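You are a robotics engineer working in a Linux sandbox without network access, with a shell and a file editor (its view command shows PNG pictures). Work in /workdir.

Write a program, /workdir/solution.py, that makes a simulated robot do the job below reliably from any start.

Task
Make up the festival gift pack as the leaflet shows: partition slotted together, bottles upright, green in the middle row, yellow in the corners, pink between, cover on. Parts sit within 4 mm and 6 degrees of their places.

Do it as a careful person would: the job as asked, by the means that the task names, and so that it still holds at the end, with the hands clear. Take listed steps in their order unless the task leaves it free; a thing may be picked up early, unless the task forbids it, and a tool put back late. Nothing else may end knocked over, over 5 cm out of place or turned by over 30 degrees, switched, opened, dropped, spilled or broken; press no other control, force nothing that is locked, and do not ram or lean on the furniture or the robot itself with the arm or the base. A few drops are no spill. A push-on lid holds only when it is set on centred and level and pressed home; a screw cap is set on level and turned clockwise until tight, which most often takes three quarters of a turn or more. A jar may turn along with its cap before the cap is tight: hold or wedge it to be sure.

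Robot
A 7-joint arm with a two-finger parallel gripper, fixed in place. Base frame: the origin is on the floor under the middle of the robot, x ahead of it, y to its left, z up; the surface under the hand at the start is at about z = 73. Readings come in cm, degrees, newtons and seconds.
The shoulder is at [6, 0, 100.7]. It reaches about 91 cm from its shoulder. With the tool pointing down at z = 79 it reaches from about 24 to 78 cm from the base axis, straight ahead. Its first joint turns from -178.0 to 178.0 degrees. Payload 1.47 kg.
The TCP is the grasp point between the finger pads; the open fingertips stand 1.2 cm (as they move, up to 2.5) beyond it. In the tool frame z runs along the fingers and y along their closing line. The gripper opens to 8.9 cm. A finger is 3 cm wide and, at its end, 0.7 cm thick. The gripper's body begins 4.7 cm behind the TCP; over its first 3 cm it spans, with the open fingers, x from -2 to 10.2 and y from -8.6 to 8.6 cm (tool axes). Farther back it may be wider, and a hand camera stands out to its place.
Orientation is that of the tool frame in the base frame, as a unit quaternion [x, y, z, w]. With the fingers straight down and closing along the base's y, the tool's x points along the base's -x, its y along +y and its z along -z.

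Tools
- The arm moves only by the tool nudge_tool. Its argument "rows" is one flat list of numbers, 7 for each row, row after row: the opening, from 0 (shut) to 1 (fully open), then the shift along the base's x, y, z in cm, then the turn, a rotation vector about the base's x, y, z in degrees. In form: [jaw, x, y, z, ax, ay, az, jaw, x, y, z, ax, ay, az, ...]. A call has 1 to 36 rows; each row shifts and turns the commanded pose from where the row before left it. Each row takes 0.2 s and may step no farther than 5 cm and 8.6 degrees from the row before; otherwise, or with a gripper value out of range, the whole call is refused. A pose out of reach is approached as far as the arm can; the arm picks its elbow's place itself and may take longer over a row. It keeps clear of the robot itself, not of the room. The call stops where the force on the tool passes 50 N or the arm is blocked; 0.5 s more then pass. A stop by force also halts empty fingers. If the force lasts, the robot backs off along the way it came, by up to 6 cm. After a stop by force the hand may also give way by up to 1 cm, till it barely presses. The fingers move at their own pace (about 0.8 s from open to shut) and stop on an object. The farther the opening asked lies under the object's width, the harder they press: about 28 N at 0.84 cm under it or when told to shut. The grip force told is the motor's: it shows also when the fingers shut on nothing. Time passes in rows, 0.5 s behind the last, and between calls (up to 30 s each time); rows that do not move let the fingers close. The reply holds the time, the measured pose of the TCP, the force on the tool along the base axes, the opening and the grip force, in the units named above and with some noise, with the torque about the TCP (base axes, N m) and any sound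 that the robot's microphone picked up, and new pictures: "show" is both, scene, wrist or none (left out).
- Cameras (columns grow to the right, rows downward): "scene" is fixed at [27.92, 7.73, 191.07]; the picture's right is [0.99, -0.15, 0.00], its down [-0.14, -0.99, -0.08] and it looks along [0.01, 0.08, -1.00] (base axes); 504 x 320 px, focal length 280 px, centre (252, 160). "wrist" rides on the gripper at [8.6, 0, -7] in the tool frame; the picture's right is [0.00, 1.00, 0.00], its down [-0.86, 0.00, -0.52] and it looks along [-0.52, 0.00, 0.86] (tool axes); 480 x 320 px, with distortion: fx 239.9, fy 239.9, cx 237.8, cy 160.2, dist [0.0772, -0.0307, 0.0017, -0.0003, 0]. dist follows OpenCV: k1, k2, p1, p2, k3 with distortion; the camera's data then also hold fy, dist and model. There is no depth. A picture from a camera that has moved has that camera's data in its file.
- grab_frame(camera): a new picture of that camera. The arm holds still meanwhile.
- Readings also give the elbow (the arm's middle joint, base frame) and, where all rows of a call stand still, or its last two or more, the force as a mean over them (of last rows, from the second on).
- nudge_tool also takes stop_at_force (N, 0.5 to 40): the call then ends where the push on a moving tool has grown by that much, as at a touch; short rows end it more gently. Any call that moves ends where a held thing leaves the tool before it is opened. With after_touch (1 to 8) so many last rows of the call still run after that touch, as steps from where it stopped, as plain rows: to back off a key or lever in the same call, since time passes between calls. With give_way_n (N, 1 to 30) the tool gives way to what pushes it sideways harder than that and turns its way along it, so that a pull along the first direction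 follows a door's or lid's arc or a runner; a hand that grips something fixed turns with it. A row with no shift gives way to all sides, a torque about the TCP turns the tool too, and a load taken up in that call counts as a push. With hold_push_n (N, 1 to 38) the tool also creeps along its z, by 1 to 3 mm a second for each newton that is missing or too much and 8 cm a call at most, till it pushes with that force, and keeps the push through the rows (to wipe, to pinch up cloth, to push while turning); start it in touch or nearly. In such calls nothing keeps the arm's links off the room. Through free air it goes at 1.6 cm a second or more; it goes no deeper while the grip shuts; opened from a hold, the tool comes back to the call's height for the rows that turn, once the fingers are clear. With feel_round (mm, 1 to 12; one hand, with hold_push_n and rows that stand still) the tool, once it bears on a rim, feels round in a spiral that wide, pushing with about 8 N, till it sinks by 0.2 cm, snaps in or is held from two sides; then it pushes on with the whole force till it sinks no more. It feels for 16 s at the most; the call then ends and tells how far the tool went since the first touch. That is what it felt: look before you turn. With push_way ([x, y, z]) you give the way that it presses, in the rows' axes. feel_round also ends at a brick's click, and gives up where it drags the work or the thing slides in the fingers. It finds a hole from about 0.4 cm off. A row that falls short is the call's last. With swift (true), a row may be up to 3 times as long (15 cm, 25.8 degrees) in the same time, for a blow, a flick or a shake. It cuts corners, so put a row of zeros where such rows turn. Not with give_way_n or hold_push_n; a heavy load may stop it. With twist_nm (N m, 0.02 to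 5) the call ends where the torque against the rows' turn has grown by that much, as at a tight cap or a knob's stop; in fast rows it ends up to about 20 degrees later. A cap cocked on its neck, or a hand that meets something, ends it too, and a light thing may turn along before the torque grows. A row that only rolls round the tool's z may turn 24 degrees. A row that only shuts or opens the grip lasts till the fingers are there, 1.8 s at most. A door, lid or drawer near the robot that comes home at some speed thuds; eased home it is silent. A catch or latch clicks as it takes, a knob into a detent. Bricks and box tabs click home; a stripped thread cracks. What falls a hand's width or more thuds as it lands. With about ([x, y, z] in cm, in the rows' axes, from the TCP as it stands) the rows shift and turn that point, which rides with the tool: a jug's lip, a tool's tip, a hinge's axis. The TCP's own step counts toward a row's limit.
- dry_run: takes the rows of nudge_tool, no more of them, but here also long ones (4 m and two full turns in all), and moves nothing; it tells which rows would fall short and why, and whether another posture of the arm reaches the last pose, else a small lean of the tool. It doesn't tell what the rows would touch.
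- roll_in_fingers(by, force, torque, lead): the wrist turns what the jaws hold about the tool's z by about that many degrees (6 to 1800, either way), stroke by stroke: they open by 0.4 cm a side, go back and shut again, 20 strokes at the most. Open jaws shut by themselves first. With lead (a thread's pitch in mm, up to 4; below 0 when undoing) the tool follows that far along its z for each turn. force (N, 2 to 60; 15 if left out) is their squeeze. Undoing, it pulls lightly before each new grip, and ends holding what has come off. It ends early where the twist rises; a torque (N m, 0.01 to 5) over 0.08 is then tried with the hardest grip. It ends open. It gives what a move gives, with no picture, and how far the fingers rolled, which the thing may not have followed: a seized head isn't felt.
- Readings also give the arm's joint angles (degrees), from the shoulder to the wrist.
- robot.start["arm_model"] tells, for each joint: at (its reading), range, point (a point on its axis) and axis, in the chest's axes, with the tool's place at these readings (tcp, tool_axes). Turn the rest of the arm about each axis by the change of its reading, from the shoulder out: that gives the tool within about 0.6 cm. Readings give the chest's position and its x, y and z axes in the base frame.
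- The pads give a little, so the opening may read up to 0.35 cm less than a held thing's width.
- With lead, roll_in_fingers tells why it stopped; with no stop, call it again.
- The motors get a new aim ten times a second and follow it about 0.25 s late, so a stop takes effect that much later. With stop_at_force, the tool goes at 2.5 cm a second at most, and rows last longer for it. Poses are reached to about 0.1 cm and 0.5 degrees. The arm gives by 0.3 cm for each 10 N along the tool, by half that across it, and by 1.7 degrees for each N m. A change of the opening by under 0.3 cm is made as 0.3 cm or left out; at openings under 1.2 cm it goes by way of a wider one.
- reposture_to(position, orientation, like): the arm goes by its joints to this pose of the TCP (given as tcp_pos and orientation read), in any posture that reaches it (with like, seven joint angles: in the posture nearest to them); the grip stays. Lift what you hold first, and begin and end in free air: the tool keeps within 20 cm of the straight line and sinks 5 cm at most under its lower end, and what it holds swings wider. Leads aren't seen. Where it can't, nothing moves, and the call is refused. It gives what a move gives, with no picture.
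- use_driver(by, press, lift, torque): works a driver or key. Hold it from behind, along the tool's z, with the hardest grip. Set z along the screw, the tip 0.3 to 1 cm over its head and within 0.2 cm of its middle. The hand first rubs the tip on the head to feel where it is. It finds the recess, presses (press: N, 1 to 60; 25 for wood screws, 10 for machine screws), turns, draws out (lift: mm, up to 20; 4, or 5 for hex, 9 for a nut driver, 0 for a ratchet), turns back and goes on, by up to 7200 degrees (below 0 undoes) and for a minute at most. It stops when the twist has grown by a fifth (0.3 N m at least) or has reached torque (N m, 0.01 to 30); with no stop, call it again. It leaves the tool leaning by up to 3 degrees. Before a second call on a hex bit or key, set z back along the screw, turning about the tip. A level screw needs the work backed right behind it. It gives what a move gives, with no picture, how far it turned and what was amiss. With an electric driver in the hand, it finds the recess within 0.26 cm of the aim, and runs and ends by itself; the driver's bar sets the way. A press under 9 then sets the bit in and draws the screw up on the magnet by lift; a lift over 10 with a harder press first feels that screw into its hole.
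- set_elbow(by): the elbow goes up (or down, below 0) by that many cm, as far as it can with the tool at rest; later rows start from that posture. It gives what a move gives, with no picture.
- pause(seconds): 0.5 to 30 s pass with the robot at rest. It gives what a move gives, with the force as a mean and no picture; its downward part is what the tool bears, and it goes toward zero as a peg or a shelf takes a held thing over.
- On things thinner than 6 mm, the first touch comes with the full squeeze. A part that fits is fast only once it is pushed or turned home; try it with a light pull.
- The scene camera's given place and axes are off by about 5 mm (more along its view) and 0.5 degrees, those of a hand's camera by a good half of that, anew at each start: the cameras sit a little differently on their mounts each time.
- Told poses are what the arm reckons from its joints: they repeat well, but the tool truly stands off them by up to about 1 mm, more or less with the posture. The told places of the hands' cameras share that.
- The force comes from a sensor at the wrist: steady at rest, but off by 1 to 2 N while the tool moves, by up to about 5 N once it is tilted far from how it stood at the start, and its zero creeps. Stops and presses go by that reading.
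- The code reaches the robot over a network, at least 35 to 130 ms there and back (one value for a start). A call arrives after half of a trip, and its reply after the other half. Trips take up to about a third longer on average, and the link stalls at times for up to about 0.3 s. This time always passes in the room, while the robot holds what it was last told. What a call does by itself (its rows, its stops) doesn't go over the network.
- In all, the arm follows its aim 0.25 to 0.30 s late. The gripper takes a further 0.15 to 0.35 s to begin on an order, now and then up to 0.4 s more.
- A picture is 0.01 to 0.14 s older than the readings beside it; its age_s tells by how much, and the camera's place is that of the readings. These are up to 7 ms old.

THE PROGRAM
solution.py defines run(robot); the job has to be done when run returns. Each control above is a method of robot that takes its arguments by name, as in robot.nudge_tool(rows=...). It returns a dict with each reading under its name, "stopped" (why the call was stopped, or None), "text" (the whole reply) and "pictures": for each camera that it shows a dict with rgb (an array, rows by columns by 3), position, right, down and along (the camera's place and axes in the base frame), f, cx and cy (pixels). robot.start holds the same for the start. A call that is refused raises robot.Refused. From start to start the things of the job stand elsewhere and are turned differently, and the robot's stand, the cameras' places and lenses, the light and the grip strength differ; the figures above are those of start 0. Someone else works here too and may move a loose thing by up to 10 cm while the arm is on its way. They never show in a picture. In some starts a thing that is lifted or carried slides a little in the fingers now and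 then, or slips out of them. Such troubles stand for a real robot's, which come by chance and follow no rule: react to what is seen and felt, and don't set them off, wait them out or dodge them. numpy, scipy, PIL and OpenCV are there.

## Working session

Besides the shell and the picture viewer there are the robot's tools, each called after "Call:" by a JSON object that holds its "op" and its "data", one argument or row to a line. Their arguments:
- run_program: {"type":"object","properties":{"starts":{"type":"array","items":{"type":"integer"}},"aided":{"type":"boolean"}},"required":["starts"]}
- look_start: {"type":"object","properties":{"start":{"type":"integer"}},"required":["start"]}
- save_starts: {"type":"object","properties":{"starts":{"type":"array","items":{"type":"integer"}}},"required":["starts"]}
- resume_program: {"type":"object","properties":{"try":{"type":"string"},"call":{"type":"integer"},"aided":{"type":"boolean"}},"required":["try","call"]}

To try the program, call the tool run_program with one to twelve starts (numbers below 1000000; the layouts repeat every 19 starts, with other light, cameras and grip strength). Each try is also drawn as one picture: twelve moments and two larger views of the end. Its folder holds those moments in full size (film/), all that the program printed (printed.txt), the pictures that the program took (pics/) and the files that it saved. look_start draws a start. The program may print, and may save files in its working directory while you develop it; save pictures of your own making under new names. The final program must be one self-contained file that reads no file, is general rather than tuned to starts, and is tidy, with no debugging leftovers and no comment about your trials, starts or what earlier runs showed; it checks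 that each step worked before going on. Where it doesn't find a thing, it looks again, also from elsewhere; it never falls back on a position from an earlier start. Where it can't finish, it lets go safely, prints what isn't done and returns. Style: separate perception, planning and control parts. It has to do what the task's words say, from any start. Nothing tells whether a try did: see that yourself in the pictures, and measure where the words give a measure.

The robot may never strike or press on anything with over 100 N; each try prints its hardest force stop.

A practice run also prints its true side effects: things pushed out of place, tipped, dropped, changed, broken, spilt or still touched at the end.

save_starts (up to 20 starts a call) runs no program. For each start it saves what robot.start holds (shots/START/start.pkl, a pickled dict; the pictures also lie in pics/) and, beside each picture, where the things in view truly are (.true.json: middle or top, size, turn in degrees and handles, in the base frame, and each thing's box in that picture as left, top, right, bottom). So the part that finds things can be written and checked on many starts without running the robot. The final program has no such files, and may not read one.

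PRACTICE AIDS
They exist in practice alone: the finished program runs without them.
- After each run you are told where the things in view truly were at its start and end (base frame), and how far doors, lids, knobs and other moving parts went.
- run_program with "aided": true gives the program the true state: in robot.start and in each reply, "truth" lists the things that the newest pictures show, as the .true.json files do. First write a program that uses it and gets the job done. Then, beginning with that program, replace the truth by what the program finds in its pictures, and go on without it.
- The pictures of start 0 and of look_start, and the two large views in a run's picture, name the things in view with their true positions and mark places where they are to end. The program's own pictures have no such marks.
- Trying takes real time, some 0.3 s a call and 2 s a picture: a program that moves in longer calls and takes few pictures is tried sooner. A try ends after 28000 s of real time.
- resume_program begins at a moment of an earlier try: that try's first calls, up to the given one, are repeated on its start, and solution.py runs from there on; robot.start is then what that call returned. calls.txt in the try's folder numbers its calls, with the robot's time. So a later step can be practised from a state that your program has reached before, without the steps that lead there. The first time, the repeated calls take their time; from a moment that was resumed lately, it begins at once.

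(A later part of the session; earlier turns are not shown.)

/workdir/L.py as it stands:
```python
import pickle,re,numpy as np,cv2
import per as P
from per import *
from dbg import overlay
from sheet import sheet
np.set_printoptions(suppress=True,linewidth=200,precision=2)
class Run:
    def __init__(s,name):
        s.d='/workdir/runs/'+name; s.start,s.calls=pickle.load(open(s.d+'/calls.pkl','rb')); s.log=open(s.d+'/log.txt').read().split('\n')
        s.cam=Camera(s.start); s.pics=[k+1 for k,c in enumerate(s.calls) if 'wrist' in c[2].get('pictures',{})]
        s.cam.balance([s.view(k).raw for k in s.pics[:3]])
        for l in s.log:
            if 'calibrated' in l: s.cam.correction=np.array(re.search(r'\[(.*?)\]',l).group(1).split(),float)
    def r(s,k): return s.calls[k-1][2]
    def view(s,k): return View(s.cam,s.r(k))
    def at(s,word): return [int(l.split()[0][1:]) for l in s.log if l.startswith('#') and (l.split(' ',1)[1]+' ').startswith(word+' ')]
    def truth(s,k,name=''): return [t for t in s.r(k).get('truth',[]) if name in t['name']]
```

```bash
cd /workdir && python moves.py 013
```

```text
== 013_start0 198 calls 496.0
  #156 in-hand rose sherbet moved [-3.85  4.79 13.47] tilt 0 gap 2.88 (since #155)
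  #157 in-hand khus sherbet moved [ 3.92 -5.45  0.04] tilt 0 gap 2.88 (since #156)
  #158 in-hand khus sherbet moved [-1.95 -4.21 -6.71] tilt 0 gap 2.88 (since #157)
  #160 in-hand khus sherbet moved [-0.07 -0.01 -6.79] tilt 0 gap 2.88 (since #158)
  #184 in-hand khus sherbet moved [ 0.83  5.28 -6.68] tilt 0 gap 2.88 (since #183)
  #186 in-hand khus sherbet moved [ 0.67 -0.01 -6.61] tilt 0 gap 2.88 (since #184)
    try: _run(_Spy(robot))
         ~~~~^^^^^^^^^^^^^
    Job(robot).run()
    ~~~~~~~~~~~~~~^^
    self.place(place, held, BOTTLE_HEIGHT, 4.6)
    ~~~~~~~~~~^^^^^^^^^^^^^^^^^^^^^^^^^^^^^^^^^
    note('held', place.kind, held[:3, 3])
                             ~~~~^^^^^^^
TypeError: 'NoneType' object is not subscriptable
  presses ['#26', '#27', '#44', '#45'] cap sup<.7 []
== 013_start2 260 calls 641.3
  #168 in-hand khus sherbet moved [-3.06 -2.3  -6.74] tilt 0 gap 2.88 (since #167)
  #170 in-hand khus sherbet moved [-0.04 -0.01 -6.65] tilt 0 gap 2.88 (since #168)
  #192 in-hand mango sherbe moved [-7.38 -5.88 13.47] tilt 0 gap 2.88 (since #191)
  #193 in-hand khus sherbet moved [ 5.04  8.36 -0.01] tilt 0 gap 2.88 (since #192)
  #194 in-hand khus sherbet moved [ 7.55 -2.88 -6.65] tilt 0 gap 2.88 (since #193)
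  #196 in-hand khus sherbet moved [-0.01  0.04 -6.81] tilt 0 gap 2.88 (since #194)
  #233 in-hand khus sherbet moved [-3.41 -1.09 -6.72] tilt 0 gap 2.88 (since #232)
  #235 in-hand khus sherbet moved [-0.06  0.03 -6.78] tilt 0 gap 2.88 (since #233)
#53 touched
#59 touched
    try: _run(_Spy(robot))
         ~~~~^^^^^^^^^^^^^
    Job(robot).run()
    ~~~~~~~~~~~~~~^^
    self.place(place, held, BOTTLE_HEIGHT, 4.6)
    ~~~~~~~~~~^^^^^^^^^^^^^^^^^^^^^^^^^^^^^^^^^
    note('held', place.kind, held[:3, 3])
                             ~~~~^^^^^^^
TypeError: 'NoneType' object is not subscriptable
  presses [] cap sup<.7 []
== 013_start3 223 calls 517.6
  #98 in-hand short partit moved [-0.13  0.    0.41] tilt 0 gap 0.29 (since #95)
  #162 in-hand khus sherbet moved [-0.01  0.02  0.52] tilt 0 gap 2.84 (since #159)
  #196 in-hand rose sherbet moved [ 3.55 -2.48 -6.69] tilt 0 gap 2.81 (since #195)
  #198 in-hand rose sherbet moved [-0.04  0.02 -6.77] tilt 0 gap 2.81 (since #196)
  #209 in-hand khus sherbet moved [ 2.98  5.62 -6.21] tilt 0 gap 2.88 (since #208)
  #211 in-hand khus sherbet moved [ 1.36 -0.07 -6.65] tilt 0 gap 2.88 (since #209)
#34 touched
#40 touched
    try: _run(_Spy(robot))
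         ~~~~^^^^^^^^^^^^^
    Job(robot).run()
    ~~~~~~~~~~~~~~^^
    self.place(place, held, BOTTLE_HEIGHT, 4.6)
    ~~~~~~~~~~^^^^^^^^^^^^^^^^^^^^^^^^^^^^^^^^^
    note('held', place.kind, held[:3, 3])
                             ~~~~^^^^^^^
TypeError: 'NoneType' object is not subscriptable
  presses ['#83', '#84', '#101', '#102', '#103', '#104', '#105', '#106', '#107', '#108', '#164', '#165', '#166', '#167', '#168', '#169', '#170', '#171'] cap sup<.7 []
== 013_start4 294 calls 688.3
  #23 in-hand long partiti moved [ 0.05 -0.04  0.61] tilt 0 gap 0.27 (since #20)
  #165 in-hand rose sherbet moved [  0.09  -1.57 -13.54] tilt 0 gap 2.89 (since #164)
  #178 in-hand rose sherbet moved [-4.66 -3.87 -7.81] tilt 0 gap 2.89 (since #177)
  #180 in-hand rose sherbet moved [ 1.35  0.01 -6.72] tilt 0 gap 2.89 (since #178)
  #233 in-hand khus sherbet moved [-2.16  3.57 -6.77] tilt 0 gap 2.85 (since #232)
  #243 in-hand khus sherbet moved [-0.05 -0.02 -6.14] tilt 0 gap 2.85 (since #233)
  #280 in-hand gift pack co moved [-0.05  0.06  0.55] tilt 0 gap 3.5 (since #277)
  #293 gift pack cover moved [18.5 64.2 79.5] -> [30.2, 38.7, 83.7] yaw -145.0
  presses ['#26', '#28', '#29', '#30', '#31', '#32', '#33', '#34', '#35', '#66', '#67', '#193', '#194', '#235', '#236', '#237', '#238', '#239', '#240', '#241', '#242', '#283', '#284', '#285', '#286', '#287', '#288', '#289', '#290'] cap sup<.7 []
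== 013_start5 219 calls 497.8
  #45 in-hand long partiti moved [ 0.03 -0.03  0.39] tilt 0 gap 0.29 (since #42)
  #93 in-hand short partit moved [ 0.   -0.02  0.63] tilt 0 gap 0.29 (since #90)
  #142 in-hand short partit moved [ -8.6  -16.41   9.69] tilt 1 gap 0.0 (since #141)
  #144 in-hand short partit moved [ 4.74 16.46  6.55] tilt 0 gap 0.0 (since #142)
  #145 in-hand short partit moved [ 4.24  0.8  -5.9 ] tilt 0 gap 0.0 (since #144)
  #147 in-hand short partit moved [ 1.47  0.02 -7.17] tilt 0 gap 0.0 (since #145)
  #171 in-hand khus sherbet moved [-2.37  4.27 -7.35] tilt 0 gap 2.84 (since #170)
  #181 in-hand khus sherbet moved [ 1.22 -0.01 -6.32] tilt 0 gap 2.84 (since #171)
   #142 t=326.2 [61.6, 38.81, 94.87] gap 0.0 stop=stopped in row 6: the held thing left the tool; the commande []
    try: _run(_Spy(robot))
         ~~~~^^^^^^^^^^^^^
    Job(robot).run()
    ~~~~~~~~~~~~~~^^
    self.place(place, held, BOTTLE_HEIGHT, 4.6)
    ~~~~~~~~~~^^^^^^^^^^^^^^^^^^^^^^^^^^^^^^^^^
    note('held', place.kind, held[:3, 3])
                             ~~~~^^^^^^^
TypeError: 'NoneType' object is not subscriptable
  presses ['#26', '#28', '#29', '#30', '#31', '#48', '#49', '#96', '#97', '#98', '#99', '#100', '#101', '#102', '#103', '#173', '#174', '#175', '#176', '#177', '#178', '#179', '#180'] cap sup<.7 []
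== 013_start6 208 calls 494.3
  #53 in-hand short partit moved [-0.05  0.    0.44] tilt 0 gap 0.27 (since #50)
  #160 in-hand khus sherbet moved [ 0.03 -5.37 -6.78] tilt 0 gap 2.89 (since #159)
  #162 in-hand khus sherbet moved [-0.09  0.01 -6.84] tilt 0 gap 2.89 (since #160)
  #186 in-hand khus sherbet moved [-2.09  4.16 -6.92] tilt 0 gap 2.89 (since #185)
  #196 in-hand khus sherbet moved [ 0.69 -0.01 -6.42] tilt 0 gap 2.89 (since #186)
    try: _run(_Spy(robot))
         ~~~~^^^^^^^^^^^^^
    Job(robot).run()
    ~~~~~~~~~~~~~~^^
    self.place(place, held, BOTTLE_HEIGHT, 4.6)
    ~~~~~~~~~~^^^^^^^^^^^^^^^^^^^^^^^^^^^^^^^^^
    note('held', place.kind, held[:3, 3])
                             ~~~~^^^^^^^
TypeError: 'NoneType' object is not subscriptable
  presses ['#56', '#57', '#58', '#59', '#60', '#61', '#62', '#63', '#188', '#189', '#190', '#191', '#192', '#193', '#194', '#195'] cap sup<.7 []
```

```bash
cd /workdir && cat build.sh && wc -l src/*.py && cat src/a_head.py && cat src/b_see.py
```

```text
#!/bin/bash
cd /workdir; cat src/a_head.py src/b_see.py src/c_plan.py src/d_ctl.py > per.py; cat per.py src/z_dev.py > solution.py; python -c "import solution"
  116 src/a_head.py
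  514 src/b_see.py
  161 src/c_plan.py
  367 src/d_ctl.py
   38 src/z_dev.py
 1196 total
"""Makes up the festival gift pack: partition, twelve bottles, cover.

Lengths are in cm, angles in degrees, forces in N. A pose is a 4 x 4 matrix in
the base frame. A part's own frame sits in the middle of its top face, with x
along its length and z up.
"""
import math
from dataclasses import dataclass

import cv2
import numpy as np
from scipy.ndimage import gaussian_filter1d, map_coordinates
from scipy.optimize import least_squares
from scipy.spatial.transform import Rotation

# =============================================================================
# The parts and the hand
# =============================================================================
TABLE_Z = 73.0                  # first guess; the base gives the true height
BOARD = 0.8                     # thickness of the boards that the parts wait on

BASE_HEIGHT = 6.0               # the base's frame is level with its gold lip
BASE_DEPTH = 5.2
LIP_HALF = (10.45, 7.8)
LIP_SECTION = np.array([[0, 0], [0, -1.0], [0.3, 0], [0.6, -0.45], [0.6, -1.0]])
LEDGE_DEPTH = 1.0               # the cover stands on the ledge round the lip
PITCH = 5.3                     # from cell to cell

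STRIP_HEIGHT = 6.0
STRIP_THICKNESS = 0.3
STRIP_SPACING = 2.3             # in the rack
STRIP_TOPS = {                  # the stretches of each strip's upper edge
    'long': [(-10.35, -5.8), (-4.8, -0.5), (0.5, 4.8), (5.8, 10.35)],
    'short': [(-7.45, 7.45)],
}

BOTTLE_HEIGHT = 12.4
CAP_RADIUS = 1.44               # at the rim of its top
CAP_ROUNDING = 0.2              # how far that rim lies under the top
CAP_GRIP = 3.02                 # across its ribs
BOTTLE_PROFILE = ([0, 1.8, 2.2, 5.0, BOTTLE_HEIGHT], [1.5, 1.5, 1.3, 2.25, 2.25])
COLOURS = ('green', 'pink', 'yellow')

COVER_HEIGHT = 9.0
COVER_HALF = (11.45, 8.8)
RIBBON_HALF_WIDTH = 1.1
KNOB_RADIUS = 1.85
KNOB_HEIGHT = 2.5

FULL_GAP = 8.88
FINGER_HALF_WIDTH = 1.5
FINGERTIP = 2.45                # how far nearly shut fingers reach beyond the TCP


# =============================================================================
# Geometry
# =============================================================================
def frame(position=(0, 0, 0), yaw=0.0, turn=None):
    """The pose at a position, turned by yaw about z or by a Rotation."""
    pose = np.eye(4)
    if turn is None:
        turn = Rotation.from_euler('z', yaw, degrees=True)
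    pose[:3, :3] = turn.as_matrix()
    pose[:3, 3] = position
    return pose


def small_move(six):
    """The pose for a shift and a rotation vector."""
    return frame(six[:3], turn=Rotation.from_rotvec(six[3:], degrees=True))


def shifted(pose, shift):
    """The pose moved along the base's axes."""
    return frame(shift) @ pose


def raised(pose, height):
    return shifted(pose, (0, 0, height))


def inverse(pose):
    return np.linalg.inv(pose)


def transform(pose, points):
    return np.asarray(points, float) @ pose[:3, :3].T + pose[:3, 3]


def rotation_of(pose):
    return Rotation.from_matrix(pose[:3, :3])


def yaw_of(pose):
    """The yaw, taken from the y axis so that a lean about y doesn't change it."""
    return math.degrees(math.atan2(-pose[0, 1], pose[1, 1]))


def tilt_of(pose):
    return math.degrees(math.acos(min(1.0, abs(pose[2, 2]))))


def wrap(angle, period=360.0):
    return (angle + period / 2) % period - period / 2


def unit(angle):
    """The level unit vector at an angle from x."""
    return np.array([math.cos(math.radians(angle)), math.sin(math.radians(angle)), 0.0])


def apart(a, b):
    """The level distance between two poses."""
    return float(np.linalg.norm(a[:2, 3] - b[:2, 3]))


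# =============================================================================
# Perception: the wrist camera
# =============================================================================
def tool_pose(reply):
    return frame(reply['tcp_pos'], turn=Rotation.from_quat(reply['orientation']))


def camera_axes(picture):
    return Rotation.from_matrix(np.column_stack([picture[k] for k in ('right', 'down', 'along')]))


class Camera:
    """The wrist camera: its lens, its seat on the hand and its colour balance."""

    def __init__(self, reply):
        picture = reply['pictures']['wrist']
        self.height, self.width = picture['rgb'].shape[:2]
        self.focal = np.array([picture['f'], picture.get('fy', picture['f'])], float)
        self.centre = np.array([picture['cx'], picture['cy']], float) - 0.5
        self.distortion = np.array(picture.get('dist', np.zeros(5)), float)
        self.told_mount = inverse(tool_pose(reply)) @ frame(picture['position'], turn=camera_axes(picture))
        self.correction = np.zeros(6)
        self.gain = np.ones(3)
        self.balance([picture['rgb']])

    @property
    def mount(self):
        return self.told_mount @ small_move(self.correction)

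    def balance(self, images):
        """Sets the gains so that the room's greys come out as an even 0.5."""
        pixels = np.vstack([cv2.blur(image, (5, 5))[::4, ::4].reshape(-1, 3) for image in images]).astype(float)
        pixels = pixels[pixels.sum(1) >= np.median(pixels.sum(1))] + 1
        tint = np.log(pixels / pixels.mean(1, keepdims=True))
        off_grey = np.abs(tint - np.median(tint, 0)).sum(1)
        self.gain = 0.5 / np.median(pixels[off_grey <= np.median(off_grey)], 0)

    def pixels(self, points):
        """Where points, given in the camera's frame, fall in the picture."""
        depth = np.maximum(points[..., 2], 1e-3)
        x, y = np.clip(points[..., 0] / depth, -1.4, 1.4), np.clip(points[..., 1] / depth, -1.1, 1.1)
        k1, k2, p1, p2, k3 = self.distortion
        r2 = x * x + y * y
        radial = 1 + r2 * (k1 + r2 * (k2 + r2 * k3))
        bent = np.stack([x * radial + 2 * p1 * x * y + p2 * (r2 + 2 * x * x),
                         y * radial + p1 * (r2 + 2 * y * y) + 2 * p2 * x * y], -1)
        return bent * self.focal + self.centre


class View:
    """One wrist picture with the pose that it was taken from."""

    def __init__(self, camera, reply):
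        picture = reply['pictures']['wrist']
        self.camera = camera
        self.raw = picture['rgb']
        self.gap = reply['finger_gap']
        self.tool = frame(reply['tcp_pos'], turn=camera_axes(picture) * rotation_of(camera.told_mount).inv())
        self.blockers = []      # poses of bottles that may stand in the line of sight

    @property
    def rgb(self):
        return (self.raw * self.camera.gain).astype(np.float32)

    @property
    def eye(self):
        return self.tool @ self.camera.mount

    def project(self, points):
        return self.camera.pixels(transform(inverse(self.eye), points))

    def clear_pixels(self):
        """The mask of the pixels that show the room and not the fingers."""
        mask = np.zeros(self.raw.shape[:2], np.uint8)
        mask[2:-2, 2:-2] = 1
        inner = self.gap / 2 - 0.15
        tip = np.interp(self.gap, [4.0, FULL_GAP], [FINGERTIP, 1.2]) + 0.15
        to_camera = inverse(self.camera.mount)
        for side in (1, -1):
            for levels in (((tip, 1.1), (tip - 3.5, 1.7)), ((tip - 3.5, 1.9), (-5.0, 4.5))):
                corners = [(x, side * y, z) for z, thick in levels for x in (-1.7, 1.7) for y in (inner, inner + thick)]
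                hull = cv2.convexHull(self.camera.pixels(transform(to_camera, corners)).astype(np.int32))
                cv2.fillConvexPoly(mask, hull, 0)
        return mask

    def sees(self, points):
        """Which points are in the picture and hidden neither by fingers nor by bottles."""
        uv = self.project(points)
        seen = map_coordinates(self.clear_pixels(), [uv[:, 1], uv[:, 0]], order=0) > 0
        eye = self.eye[:3, 3]
        depths = np.linspace(0, BOTTLE_HEIGHT, 14)
        radii = np.interp(depths, *BOTTLE_PROFILE) + 0.2
        rays = points - eye
        lengths = np.linalg.norm(rays, axis=1)
        for bottle in self.blockers:
            axis = transform(bottle, np.outer(-depths, [0, 0, 1]))
            share = (axis[:, 2, None] - eye[2]) / np.minimum(rays[:, 2], -1e-3 * lengths)
            miss = np.linalg.norm(eye[:2] + share[..., None] * rays[:, :2] - axis[:, None, :2], axis=2)
            seen &= ~((miss < radii[:, None]) & (share > 0) & (share < 1.02)).any(0)
        return seen

    def plan(self, plane, half, step):
        """The picture laid out on a plane's x-y rectangle, and the mask of what it covers."""
        xs, ys = (np.arange(-round(h / step), round(h / step) + 1) * step for h in half)
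        grid = np.stack([*np.meshgrid(xs, ys), np.zeros((len(ys), len(xs)))], -1)
        u, v = np.moveaxis(self.project(transform(plane, grid)).astype(np.float32), -1, 0)
        image = cv2.remap(self.rgb, u, v, cv2.INTER_LINEAR, borderMode=cv2.BORDER_REPLICATE)
        return image, cv2.remap(self.clear_pixels(), u, v, cv2.INTER_NEAREST) > 0

    def footprint(self, z):
        """A level plane and half sizes that take in most of what the picture shows at a height."""
        eye = self.eye
        height = eye[2, 3] - z
        rays = np.array([[x, y, 1] for x in (-1, 1) for y in (-0.67, 0.67)]) @ eye[:3, :3].T
        plane = frame((*eye[:2, 3], z), yaw_of(self.tool))
        corners = (rays * height / np.maximum(-rays[:, 2:], 0.6)) @ plane[:3, :3]
        low, high = corners.min(0)[:2], corners.max(0)[:2]
        return plane @ frame((*(low + high) / 2, 0)), (high - low) / 2


# =============================================================================
# Perception: fitting a part's outline to the edges in the pictures
# =============================================================================
def brightness(rgb):
    return rgb.mean(-1)


def goldness(rgb):
    return rgb[..., 1] - rgb[..., 2]


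def yellowness(rgb):
    return (rgb[..., 0] + rgb[..., 1]) / 2 - rgb[..., 2]


@dataclass
class Edges:
    """Points on a part's outline, with the outward normal and the tangent at each."""
    points: np.ndarray
    normals: np.ndarray
    tangents: np.ndarray

    @staticmethod
    def level(rows):
        points, normals = (np.array(column, float) for column in zip(*rows))
        return Edges(points, normals, np.cross(normals, [0, 0, 1]))


class BaseShape:
    """Both outlines of the gold lip."""

    @staticmethod
    def feature(rgb):
        return goldness(rgb)

    @staticmethod
    def edges(eye):
        rows = []
        for side in range(4):
            out, along = unit(90 * side), unit(90 * side + 90)
            half, length = LIP_HALF[side % 2], LIP_HALF[1 - side % 2]
            section = LIP_SECTION + [half, 0]
            slopes = (section[:, 0] - eye @ out) / (eye[2] - section[:, 1])
            for (reach, z), sign in ((section[slopes.argmax()], 1), (section[slopes.argmin()], -1)):
                for t in np.arange(-length + 0.7, length - 0.6, 0.5):
                    at_rib = side % 2 == 0 and abs(abs(t) - PITCH / 2) < 1.3
                    if not (at_rib and sign < 0):
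                        rows.append((out * reach + along * t + [0, 0, z], out * sign))
        return Edges.level(rows)


class CoverShape:
    """The ribbon's cross on the cover's top."""

    @staticmethod
    def feature(rgb):
        return yellowness(rgb)

    @staticmethod
    def edges(eye):
        rows = []
        for arm in range(4):
            out, across = unit(90 * arm), unit(90 * arm + 90)
            for t in np.arange(3.0, COVER_HALF[arm % 2] - 0.4, 0.4):
                rows += [(out * t + across * side * RIBBON_HALF_WIDTH, across * side) for side in (1, -1)]
            if eye @ out < COVER_HALF[arm % 2] - 1.0:
                rows += [(out * COVER_HALF[arm % 2] + across * t, out) for t in (-0.6, -0.2, 0.2, 0.6)]
        return Edges.level(rows)


@dataclass
class StripShape:
    """The bright upper edge of a strip."""
    kind: str

    @staticmethod
    def feature(rgb):
        return brightness(rgb)

    def edges(self, eye):
        rows = []
        for start, end in STRIP_TOPS[self.kind]:
            for x in np.arange(start + 0.3, end - 0.2, 0.4):
                rows += [((x, side * STRIP_THICKNESS / 2, 0), (0, side, 0)) for side in (1, -1)]
            for y in (-0.05, 0, 0.05):
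                rows += [((start, y, 0), (-1, 0, 0)), ((end, y, 0), (1, 0, 0))]
        return Edges.level(rows)


class CapShape:
    """A cap's silhouette: the far part of its rim and its two flanks."""

    @staticmethod
    def feature(rgb):
        return rgb

    @staticmethod
    def edges(eye):
        rim = [(unit(a) * CAP_RADIUS - [0, 0, CAP_ROUNDING], unit(a)) for a in range(0, 360, 6)
               if unit(a) @ eye - CAP_RADIUS < 0.03 * eye[2]]
        edges = Edges.level(rim)
        distance = np.hypot(*eye[:2])
        if distance < 0.2 * eye[2]:
            return edges
        bearing = math.degrees(math.atan2(eye[1], eye[0]))
        spread = math.degrees(math.acos(CAP_RADIUS / distance))
        flanks = [(unit(bearing + side * spread), z) for side in (1, -1) for z in (-0.5, -0.8, -1.1, -1.4)]
        return Edges(np.vstack([edges.points, [out * CAP_GRIP / 2 + [0, 0, z] for out, z in flanks]]),
                     np.vstack([edges.normals, [out for out, _ in flanks]]),
                     np.vstack([edges.tangents, [(0, 0, 1)] * len(flanks)]))


@dataclass
class Trace:
    """Where a picture shows the edges that a pose predicts."""
    view: View
    points: np.ndarray          # in the part's frame
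    pixels: np.ndarray
    across: np.ndarray          # unit normals in the picture
    expected: int               # how many of the outline's points should have shown

    def errors(self, pose):
        return ((self.view.project(transform(pose, self.points)) - self.pixels) * self.across).sum(1)


def sample(image, uv):
    """A grey or colour image's values between its pixels."""
    if image.ndim == 3:
        return np.stack([sample(channel, uv) for channel in np.moveaxis(image, -1, 0)], -1)
    return map_coordinates(image, [uv[..., 1], uv[..., 0]], order=1, mode='nearest')


def trace(view, shape, pose, reach):
    """Seeks the steepest fall of the shape's feature (or change of colour) within reach of each outline point."""
    eye = view.eye[:3, 3]
    edges = shape.edges(transform(inverse(pose), eye))
    seen = view.sees(transform(pose, edges.points))
    points, normals, tangents = edges.points[seen], edges.normals[seen], edges.tangents[seen]
    if not len(points):
        return Trace(view, points, np.zeros((0, 2)), np.zeros((0, 2)), 0)
    uv, ahead, outside = (view.project(transform(pose, points + 0.05 * d)) for d in (0, tangents, normals))
    across = (ahead - uv)[:, ::-1] * [1, -1]
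    across *= np.sign(((outside - uv) * across).sum(1))[:, None] / (np.linalg.norm(across, axis=1)[:, None] + 1e-9)
    limit = np.maximum(1.5, reach * view.camera.focal[0] / np.linalg.norm(transform(pose, points) - eye, axis=1))
    steps = np.arange(-limit.max() - 2.5, limit.max() + 2.6, 0.25)
    line = uv[:, None] + steps[None, :, None] * across[:, None]
    feature = shape.feature(view.rgb)
    beside = across[:, None, ::-1] * [0.7, -0.7]
    profile = np.mean([sample(feature, line + k * beside) for k in (-1, 0, 1)], 0)
    fall = -4 * gaussian_filter1d(profile, 2.5, axis=1, order=1)
    if fall.ndim == 3:
        fall = np.linalg.norm(fall, axis=2) / 1.5
    best = np.where(np.abs(steps) <= limit[:, None], fall, -1).argmax(1)
    before, peak, after = (fall[np.arange(len(best)), best + k] for k in (-1, 0, 1))
    found = (peak > 0.008) & (peak >= before) & (peak >= after)
    offset = steps[best] + 0.125 * (before - after) / np.minimum(before - 2 * peak + after, -1e-9)
    return Trace(view, points[found], (uv + offset[:, None] * across)[found], across[found], len(points))


@dataclass
class Fit:
    """A fitted pose and how well the pictures bear it out."""
    pose: np.ndarray
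    support: float              # the share of the outline in sight that lies on an edge
    matches: int
    doubt: np.ndarray           # the standard error of each of the six coordinates


def fit(views, shape, pose, slack, reaches=(0.6, 0.3, 0.15)):
    """Moves a pose onto the edges; slack tells how free each of its own six coordinates is."""
    slack = np.array(slack, float)
    free = slack > 0
    move = np.zeros(6)

    def moved(values):
        move[free] = values
        return pose @ small_move(move)

    def errors(values):
        return np.hstack([t.errors(moved(values)) for t in traces] + [0.3 * values / slack[free]])

    values = np.zeros(free.sum())
    for reach in reaches:
        traces = [trace(view, shape, moved(values), reach) for view in views]
        result = least_squares(errors, values, loss='cauchy', f_scale=max(0.5, 2.5 * reach), x_scale=slack[free])
        values = result.x
    matches = int((np.abs(result.fun[:-len(values)]) < 0.9).sum())
    doubt = np.zeros(6)
    doubt[free] = 0.5 * np.sqrt(np.diag(np.linalg.inv(result.jac.T @ result.jac + np.diag(0.25 / slack[free] ** 2))))
    return Fit(moved(values), matches / max(1, sum(t.expected for t in traces)), matches, doubt)


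def calibrate(camera, views, base):
    """Finds the camera's true seat, and the base's pose, from views all round the base."""
    spread = np.array([0.4, 0.4, 0.4, 0.4, 0.4, 0.4])

    def apply(values):
        camera.correction = values[:6]
        return base @ frame(values[6:9], values[9])

    def errors(values):
        pose = apply(values)
        return np.hstack([t.errors(pose) for t in traces] + [0.3 * values[:6] / spread])

    values = np.r_[camera.correction, np.zeros(4)]
    own = [fit([view], BaseShape, base, (1, 1, 1, 0.5, 0.5, 2), (1.0, 0.5, 0.25)) for view in views]
    traces = [trace(view, BaseShape, f.pose, 0.15) for view, f in zip(views, own) if f.support > 0.5]
    for scale in (3.0, 0.5):
        values = least_squares(errors, values, loss='cauchy', f_scale=scale).x
    return fit(views, BaseShape, apply(values), (1, 1, 1, 0, 0, 2), (0.15,))


# =============================================================================
# Perception: finding the parts
# =============================================================================
def top_hat(image, size):
    """What stands out as narrower than size pixels."""
    kernel = cv2.getStructuringElement(cv2.MORPH_ELLIPSE, (int(size) | 1, int(size) | 1))
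    return cv2.morphologyEx(image, cv2.MORPH_TOPHAT, kernel)


def stencil(pattern, radius, step, yaw):
    """A matched filter, turned by yaw, for a pattern that gives (weight, region) pairs over x and y."""
    ticks = np.arange(-round(radius / step), round(radius / step) + 1) * step
    u, v = np.meshgrid(ticks, ticks)
    c, s = unit(yaw)[:2]
    return sum(weight * region / region.sum() for weight, region in pattern(c * u + s * v, c * v - s * u))


def match(image, plane, step, pattern, radius, yaws, count=1, spacing=3.0):
    """The best places of a pattern in a plan, as (score, pose), best first."""
    scores = np.array([cv2.filter2D(image, -1, stencil(pattern, radius, step, yaw), borderType=cv2.BORDER_CONSTANT)
                       for yaw in yaws])
    best, turn = scores.max(0), scores.argmax(0)
    return [(score, plane @ frame((x, y, 0), yaws[turn[row, column]]))
            for score, x, y, row, column in peaks(best, step, count, spacing)]


def peaks(score, step, count, spacing):
    """The highest points of a score map, as (score, x, y, row, column)."""
    score, found = score.astype(np.float32), []
    for _ in range(count):
        _, value, _, (column, row) = cv2.minMaxLoc(score)
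        found.append((value, (column - score.shape[1] // 2) * step, (row - score.shape[0] // 2) * step, row, column))
        cv2.circle(score, (column, row), round(spacing / step), -1.0, -1)
    return found


def lip_pattern(x, y):
    outside = np.maximum(np.abs(x) - LIP_HALF[0], np.abs(y) - LIP_HALF[1]) - 0.3
    return [(1, np.abs(outside) < 0.35), (-1, np.abs(np.abs(outside) - 1.1) < 0.3)]


def ribbon_pattern(x, y):
    x, y = np.abs(x), np.abs(y)
    off = np.minimum(x, y)
    within = (x < COVER_HALF[0]) & (y < COVER_HALF[1])
    beyond = ~within & (x < COVER_HALF[0] + 2.5) & (y < COVER_HALF[1] + 2.5) & (off < RIBBON_HALF_WIDTH)
    return [(1, within & (off < RIBBON_HALF_WIDTH)), (-0.8, within & (off > 1.4) & (off < 2.4)), (-0.2, beyond)]


def rack_pattern(x, y):
    off = np.abs(wrap(y, STRIP_SPACING))
    within = (np.abs(x) < 7.5) & (np.abs(y) < 2.5 * STRIP_SPACING)
    return [(1, within & (off < 0.25)), (-1, within & (off > 0.55))]


def strip_pattern(kind):
    end = STRIP_TOPS[kind][-1][1]

    def pattern(x, y):
        on_top = np.any([(x > low) & (x < high) for low, high in STRIP_TOPS[kind]], 0)
        on_line = np.abs(y) < STRIP_THICKNESS / 2
        beside = on_top & (np.abs(np.abs(y) - 0.5) < 0.15)
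        past = [(-0.6, on_line & (side * x > end + 0.3) & (side * x < end + 2.0)) for side in (1, -1)]
        return [(1, on_line & on_top), (-1, beside)] + past
    return pattern


def find_base(view, z):
    """The base anywhere in a view, its lip at about height z, or None."""
    step = 0.3
    plane, half = view.footprint(z)
    image, known = view.plan(plane, half, step)
    red, green, blue = np.moveaxis(cv2.GaussianBlur(image, (0, 0), 1.0), -1, 0)
    maroon = cv2.dilate(((red > 1.35 * green) & (blue > 0.85 * green)).astype(np.uint8), np.ones((7, 7), np.uint8))
    lip = np.clip(top_hat(goldness(image), 1.6 / step) / 0.12, 0, 1) * maroon * known
    for score, pose in match(lip, plane, step, lip_pattern, 15.0, np.arange(0, 180, 3.0), count=2):
        if score > 0.12:
            found = fit([view], BaseShape, pose, (1, 1, 0.5, 0, 0, 3), (0.8, 0.4, 0.15))
            if found.support > 0.6 and found.matches > 70 and found.doubt[:2].max() < 0.05:
                return found
    return None


def find_cover(view, z):
    """The cover anywhere in a view, its top at about height z, or None."""
    step = 0.3
    plane, half = view.footprint(z)
    image, known = view.plan(plane, half, step)
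    ribbon = np.clip(top_hat(goldness(image), 4.0 / step) / 0.15, 0, 1) * known
    for score, pose in match(ribbon, plane, step, ribbon_pattern, 14.5, np.arange(0, 180, 3.0), count=2):
        if score > 0.25:
            fits = [fit([view], CoverShape, pose @ frame(yaw=turn), (1, 1, 0.5, 0, 0, 3), (0.8, 0.4, 0.15))
                    for turn in (0, 90)]
            found = max(fits, key=lambda f: f.support)
            if found.support > 0.7 and found.matches > 70:
                return found
    return None


def strip_ridges(image, known, step):
    """How much each point of a plan looks like the narrow tan edge of a strip."""
    red, green, blue = np.moveaxis(cv2.GaussianBlur(image, (0, 0), 0.1 / step), -1, 0)
    tan = (red > 1.12 * blue) & (green > 1.03 * blue) & (red > green) & (red < 1.5 * green)
    grey = (red < 1.1 * blue) & (red > 0.25)
    return np.clip(top_hat(brightness(image) * np.where(grey, 0.5, 1).astype(np.float32), 0.9 / step) / 0.12, 0, 1) * tan * known


def find_rack(view, z):
    """The pose of the middle of the row of strips in a view, as (score, pose), or None."""
    step = 0.2
    plane, half = view.footprint(z)
    ridges = strip_ridges(*view.plan(plane, half, step), step)
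    (score, pose), = match(ridges, plane, step, rack_pattern, 9.6, np.arange(0, 180, 3.0))
    return (score, pose) if score > 0.15 else None


def find_strips(view, near, half, turn):
    """The standing strips round a pose, turned from it by up to turn, as (kind, pose)."""
    step = 0.1
    ridges = strip_ridges(*view.plan(near, np.add(half, 12.5), step), step)
    yaws = np.arange(-turn, turn + 0.1, 1.5)
    guesses = [(score, kind, pose) for kind in STRIP_TOPS
               for score, pose in match(ridges, near, step, strip_pattern(kind), 12.5, yaws, count=12, spacing=1.5)]
    strips = []
    for score, kind, pose in sorted(guesses, key=lambda guess: -guess[0]):
        offsets = [transform(inverse(other), pose[:3, 3]) for _, other in strips]
        if score > 0.3 and not any(abs(y) < 0.9 and abs(x) < 15 for x, y, _ in offsets):
            strips.append((kind, pose))
    return strips


def colour_masks(rgb):
    """Where an image has each of the bottles' colours, in the order of COLOURS."""
    red, green, blue = np.moveaxis(rgb, -1, 0)
    return np.array([(green > 1.2 * red) & (green > 1.1 * blue),
                     (red > 1.3 * green) & (blue > 1.1 * green),
                     (green > 1.85 * blue) & (red > green) & (red < 1.5 * green)]) & (rgb.max(-1) > 0.12)


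def cap_scores(view, plane, half, step):
    """For each point of a plan, how well a plain disc of a cap's size fits there: a map for each colour."""
    image, known = view.plan(plane, half, step)
    image = cv2.GaussianBlur(image, (0, 0), 0.08 / step)
    size = round(1.4 / step) | 1
    middle = cv2.blur(image, (size, size))
    level = np.linalg.norm(middle, axis=-1) + 0.05
    eye = transform(inverse(plane), view.eye[:3, 3])
    rows, columns = np.indices(known.shape)
    to_eye = eye[:2] - np.stack([columns - known.shape[1] // 2, rows - known.shape[0] // 2], -1) * step

    def difference(offset):
        shift = np.float32([[1, 0, -offset[0] / step], [0, 1, -offset[1] / step]])
        there = cv2.warpAffine(image, shift, known.shape[::-1], borderMode=cv2.BORDER_REPLICATE)
        return np.linalg.norm(there - middle, axis=-1) / level

    total, count = np.zeros(known.shape), np.zeros(known.shape)
    for angle in range(0, 360, 20):
        out = unit(angle)[:2]
        on_silhouette = to_eye @ out < CAP_RADIUS + 0.1 * eye[2]
        inside, outside = difference(out * (CAP_RADIUS - 0.45)), difference(out * (CAP_RADIUS + 0.3))
        total += on_silhouette * np.clip(outside / 0.15, 0, 1) - np.clip(inside / 0.2 - 0.4, 0, 1)
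        count += on_silhouette
    whole = cv2.erode(known.astype(np.uint8), np.ones((2 * size, 2 * size), np.uint8))
    return total / np.maximum(count, 1) * whole * colour_masks(middle)


def find_caps(views, plane, half):
    """The caps near a plane's height that every one of the views shows, as (colour, Fit)."""
    step = 0.15
    maps = [cap_scores(view, plane, half, step) for view in views]
    slack = (1, 1, 0.5 if len(views) > 1 else 0, 0, 0, 0)
    caps = []
    for colour, scores in zip(COLOURS, zip(*maps)):
        common = np.min([cv2.dilate(score, np.ones((5, 5), np.uint8)) + score for score in scores], 0) / 2
        for score, x, y, _, _ in peaks(common, step, 8, 2.5):
            if score > 0.4:
                found = fit(views, CapShape, plane @ frame((x, y, 0)), slack, (0.3, 0.15))
                if found.support > 0.6 and found.matches > 25:
                    caps.append((colour, found))
    return caps
```

```bash
cd /workdir && cat src/c_plan.py && cat src/z_dev.py && cat L.py show.py moves.py
```

```text
# =============================================================================
# Planning: where the parts go and how the hand gets them there
# =============================================================================
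@dataclass
class Place:
    """Where a part ends up, in the base's frame."""
    kind: str
    pose: np.ndarray


def partition_places():
    top = STRIP_HEIGHT - BASE_DEPTH
    return ([Place('long', frame((0, side * PITCH / 2, top))) for side in (1, -1)]
            + [Place('short', frame((k * PITCH, 0, top), 90)) for k in (0, 1, -1)])


def bottle_places():
    def cells(colour, columns, rows):
        return [Place(colour, frame((c * PITCH, r * PITCH, BOTTLE_HEIGHT - BASE_DEPTH))) for r in rows for c in columns]
    return (cells('green', (-0.5, 0.5, -1.5, 1.5), (0,))
            + cells('pink', (-0.5, 0.5), (1, -1))
            + cells('yellow', (-1.5, 1.5), (1, -1)))


def cover_place():
    return Place('cover', frame((0, 0, COVER_HEIGHT - LEDGE_DEPTH)))


def hand(position, heading, lean=0.0):
    """A pose of the tool with the fingers down.

    The camera looks along the heading; a lean swings the fingertips toward the camera's side.
    """
    turn = Rotation.from_euler('ZY', [heading, lean], degrees=True) * Rotation.from_quat([0, 1, 0, 0])
    return frame(position, turn=turn)


class Planner:
    """Poses and paths that suit the arm."""

    def __init__(self, start):
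        model = start['arm_model']
        chest = np.array(start['chest position'], float)
        self.angles = np.array(model['at'], float)
        self.axes = np.array(model['axis'], float)
        self.points = np.array(model['point'], float) + chest
        self.tool = frame(np.array(model['tcp']) + chest, turn=Rotation.from_matrix(np.transpose(model['tool_axes'])))
        self.shoulder, elbow, wrist = self.points[[1, 3, 5]]
        self.arm_length = np.linalg.norm(elbow - self.shoulder) + np.linalg.norm(wrist - elbow)
        x, y, z = transform(inverse(self.tool), wrist)
        self.wrist_back, self.wrist_side = -z, math.hypot(x, y)

    def bearing(self, position):
        return math.degrees(math.atan2(position[1] - self.shoulder[1], position[0] - self.shoulder[0]))

    def radius(self, position):
        return math.hypot(*(position[:2] - self.shoulder[:2]))

    def around(self, bearing, radius, z):
        return np.array([*self.shoulder[:2], z]) + radius * unit(bearing)

    def homeward(self, position):
        """The heading at which the camera looks back at the robot and the last joint is centred."""
        return self.bearing(position) + 180

    def twist(self, pose):
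        return wrap(yaw_of(pose) - self.homeward(pose[:3, 3]))

    def spare_reach(self, pose):
        """How far the arm is from being stretched out."""
        flange = transform(pose, (0, 0, -self.wrist_back)) - self.shoulder
        along = flange @ pose[:3, 2]
        across = math.sqrt(flange @ flange - along ** 2)
        return self.arm_length - math.hypot(along, across - self.wrist_side)

    def strain(self, poses):
        """How badly a set of poses suits the arm; 0 is best."""
        return max(10 * max(0.0, 4.0 - self.spare_reach(p)) + 0.03 * abs(self.twist(p))
                   + max(0.0, abs(self.twist(p)) - 120) for p in poses)

    def forward(self, angles):
        pose = self.tool
        for point, axis, change in list(zip(self.points, self.axes, angles - self.angles))[::-1]:
            pose = frame(point, turn=Rotation.from_rotvec(axis * change, degrees=True)) @ frame(-point) @ pose
        return pose

    def posture(self, pose):
        """Joint angles for a pose, with the elbow up."""
        def errors(angles):
            miss = inverse(pose) @ self.forward(angles)
            return np.r_[miss[:3, 3], 20 * rotation_of(miss).as_rotvec(), 0.05 * angles[2]]
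        guess = [self.bearing(pose[:3, 3]), 10, 0, 100, 0, 70, -self.twist(pose)]
        return least_squares(errors, guess, ftol=1e-3, max_nfev=15).x

    def looking_at(self, camera, point, distance, heading, lean):
        """The tool's pose that puts a point in the middle of the picture."""
        pose = hand((0, 0, 0), heading, lean)
        return shifted(pose, point - transform(pose @ camera.mount, (0, 0, distance)))

    def within_reach(self, pose):
        """The pose, drawn toward the robot as far as the arm needs."""
        while self.spare_reach(pose) < 1.5 and self.radius(pose[:3, 3]) > 35:
            pose = shifted(pose, -unit(self.bearing(pose[:3, 3])))
        return pose

    def swing(self, start, goal, pace):
        """An eased path round the robot's axis that keeps the last joint within its range."""
        def parts(pose):
            position = pose[:3, 3]
            lean = (rotation_of(pose) * rotation_of(hand((0, 0, 0), yaw_of(pose))).inv()).as_rotvec(degrees=True)
            lean = Rotation.from_euler('z', -yaw_of(pose), degrees=True).apply(lean)
            return np.r_[self.bearing(position), self.radius(position), position[2], self.twist(pose), lean]

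        def pose_at(values):
            position = self.around(*values[:3])
            lean = frame(turn=Rotation.from_rotvec(values[4:], degrees=True))
            return frame(position, self.homeward(position) + values[3]) @ lean @ hand((0, 0, 0), 0)

        first, change = parts(start), parts(goal) - parts(start)
        length = np.linalg.norm([math.radians(change[0]) * max(first[1], first[1] + change[1]), *change[1:3]])
        turn = np.linalg.norm([change[0] + change[3], *change[4:]])
        return [pose_at(first + change * share) for share in eased(max(length / pace, turn / 5.0))]


def eased(count):
    """Shares of a way, in at least count steps, that begin and end slowly."""
    t = np.linspace(0, 1, max(1, math.ceil(count)) + 1)[1:]
    return t * t * (3 - 2 * t)


def between(start, goal, shares):
    turn = (rotation_of(goal) * rotation_of(start).inv()).as_rotvec()
    return [frame(start[:3, 3] + share * (goal[:3, 3] - start[:3, 3]),
                  turn=Rotation.from_rotvec(share * turn) * rotation_of(start)) for share in shares]


def separation(start, goal):
    """The distance and the angle between two poses."""
    return (np.linalg.norm(goal[:3, 3] - start[:3, 3]),
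            math.degrees((rotation_of(goal) * rotation_of(start).inv()).magnitude()))


def straight(start, goal, pace):
    """An eased straight path; pace is the mean length of a step."""
    length, turn = separation(start, goal)
    return between(start, goal, eased(max(length / pace, turn / 5.0)))


def steady(start, goal, pace, turn_pace=8.0):
    """A straight path in even steps."""
    length, turn = separation(start, goal)
    count = max(1, math.ceil(max(length / pace, turn / turn_pace)))
    return between(start, goal, np.arange(1, count + 1) / count)


def grip_pose(part, heading, lean, depth):
    """The tool's pose with the middle of the fingertips depth under a part's top."""
    pose = hand(part[:3, 3] - [0, 0, depth], heading, lean)
    return pose @ frame((0, 0, -FINGERTIP))




# ---- development wrapper ----
import pickle, traceback
np.set_printoptions(suppress=True, linewidth=220, precision=2)
_LOG = []; _CALLS = []
def _fmt(w):
    if isinstance(w, Fit):
        return f"[{w.pose[:3,3]} yaw {yaw_of(w.pose):.1f} tilt {tilt_of(w.pose):.1f} sup {w.support:.2f} n {w.matches} sd {np.round(w.doubt,3)}]"
    if isinstance(w, np.ndarray) and w.shape == (4, 4):
        return f"<{w[:3,3]} yaw {yaw_of(w):.1f} tilt {tilt_of(w):.1f}>"
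    if isinstance(w, (float, np.floating)): return f"{w:.2f}"
    if isinstance(w, (list, tuple)): return '(' + ' '.join(_fmt(x) for x in w) + ')'
    return str(w)
def note(*words):
    _LOG.append(f"#{len(_CALLS)} " + ' '.join(_fmt(w) for w in words))
class _Spy:
    def __init__(s, robot): s._r = robot; s.start = robot.start; s.Refused = robot.Refused
    def __getattr__(s, name):
        f = getattr(s._r, name)
        def g(**k):
            try: r = f(**k)
            except s.Refused as e:
                _LOG.append(f"   REFUSED {name} {e}"); raise
            _CALLS.append((name, k, r))
            extra = [l for l in r['text'].split('\n') if l.split(':')[0] not in ('time_s','tcp_pos','orientation','wrist_force','torque','finger_gap','gripper_force','joint angles','elbow','chest position','chest axes','mean force',"joints allow a turn about the tool's z of")]
            extra=[e for e in extra if 'changed by as much' not in e]
            if extra or r['stopped'] and 'changed by as much' not in r['stopped']: _LOG.append(f"   #{len(_CALLS)} t={r['time_s']} {r['tcp_pos']} gap {r['finger_gap']} stop={(r['stopped'] or '')[:60]} {[e[:150] for e in extra if not e.startswith('stopped in row')]}")
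            return r
        return g
_run = run
def run(robot):
    try: _run(_Spy(robot))
    except Exception: 
        _LOG.append(traceback.format_exc()); print(traceback.format_exc()[-600:])
    open('log.txt', 'w').write('\n'.join(_LOG) + '\n')
    pickle.dump((robot.start, _CALLS), open('calls.pkl', 'wb'))
    print(len(_CALLS), 'calls')
import pickle,re,numpy as np,cv2
import per as P
from per import *
from dbg import overlay
from sheet import sheet
np.set_printoptions(suppress=True,linewidth=200,precision=2)
class Run:
    def __init__(s,name):
        s.d='/workdir/runs/'+name; s.start,s.calls=pickle.load(open(s.d+'/calls.pkl','rb')); s.log=open(s.d+'/log.txt').read().split('\n')
        s.cam=Camera(s.start); s.pics=[k+1 for k,c in enumerate(s.calls) if 'wrist' in c[2].get('pictures',{})]
        s.cam.balance([s.view(k).raw for k in s.pics[:3]])
        for l in s.log:
            if 'calibrated' in l: s.cam.correction=np.array(re.search(r'\[(.*?)\]',l).group(1).split(),float)
    def r(s,k): return s.calls[k-1][2]
    def view(s,k): return View(s.cam,s.r(k))
    def at(s,word): return [int(l.split()[0][1:]) for l in s.log if l.startswith('#') and (l.split(' ',1)[1]+' ').startswith(word+' ')]
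    def truth(s,k,name=''): return [t for t in s.r(k).get('truth',[]) if name in t['name']]
import sys
from L import *
R=Run(sys.argv[1]); ks=[]
for a in sys.argv[2].split(','):
    if '-' in a: x,y=map(int,a.split('-')); ks+=[k for k in R.pics if x<=k<=y]
    else: ks.append(int(a))
ims=[]
for k in ks:
    im=np.ascontiguousarray(np.clip(R.view(k).rgb*320,0,255).astype(np.uint8)); cv2.putText(im,str(k),(4,20),0,.7,(255,0,0),2); ims.append(im)
sheet(ims,'v/a.png',int(sys.argv[3]) if len(sys.argv)>3 else 4,float(sys.argv[4]) if len(sys.argv)>4 else .8)
"""dev: reports things that moved without being held, and in-hand drift, from the truth"""
import sys,glob,os
from L import *
def main(name):
    R=Run(name); print('==',name,len(R.calls),'calls',R.r(len(R.calls))['time_s'])
    known=[(t['name'],np.array(t['centre'])) for t in R.start.get('truth',[])]; hold=None
    for k in R.pics:
        r=R.r(k); T=tool_pose(r); gripping=r['gripper_force']>10
        tr=r.get('truth',[])
        if gripping and tr:
            want='strip' if r['finger_gap']<1 else 'bottle' if r['finger_gap']<3.2 else 'cover'
            c=[t for t in tr if want in t['name']]
            if c:
                t=min(c,key=lambda t:np.linalg.norm(np.array(t['centre'])-T[:3,3])); p=transform(inverse(T),t['centre'])
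                if hold is None: hold=(p,k) if np.hypot(*p[:2])<4 else None
                elif np.linalg.norm(p-hold[0])>.22: print(f"  #{k} in-hand {t['name'][:12]} moved {p-hold[0]} tilt {t['tilt']} gap {r['finger_gap']} (since #{hold[1]})"); hold=(p,k)
        else: hold=None
        for t in tr:
            if 'base' in t['name'] or 'cover' in t['name'] and not gripping:
                for i,(n,c) in enumerate(known):
                    if n==t['name']:
                        if np.linalg.norm(c-t['centre'])>.3: print(f"  #{k} {n} moved {c} -> {t['centre']} yaw {t['yaw']}")
                        known[i]=(n,np.array(t['centre']))
    for l in R.log:
        if 'touched' in l or 'again' in l or l.startswith('   ') and 'press' not in l or 'Error' in l: print(l[:200])
    print('  presses',[l.split()[0] for l in R.log if 'press' in l],'cap sup<.7',[l[:60] for l in R.log if ' cap ' in l and float(l.split('sup ')[1][:4])<.7])
for d in sorted(glob.glob(f'/workdir/runs/{sys.argv[1]}_*')): main(os.path.basename(d))
```

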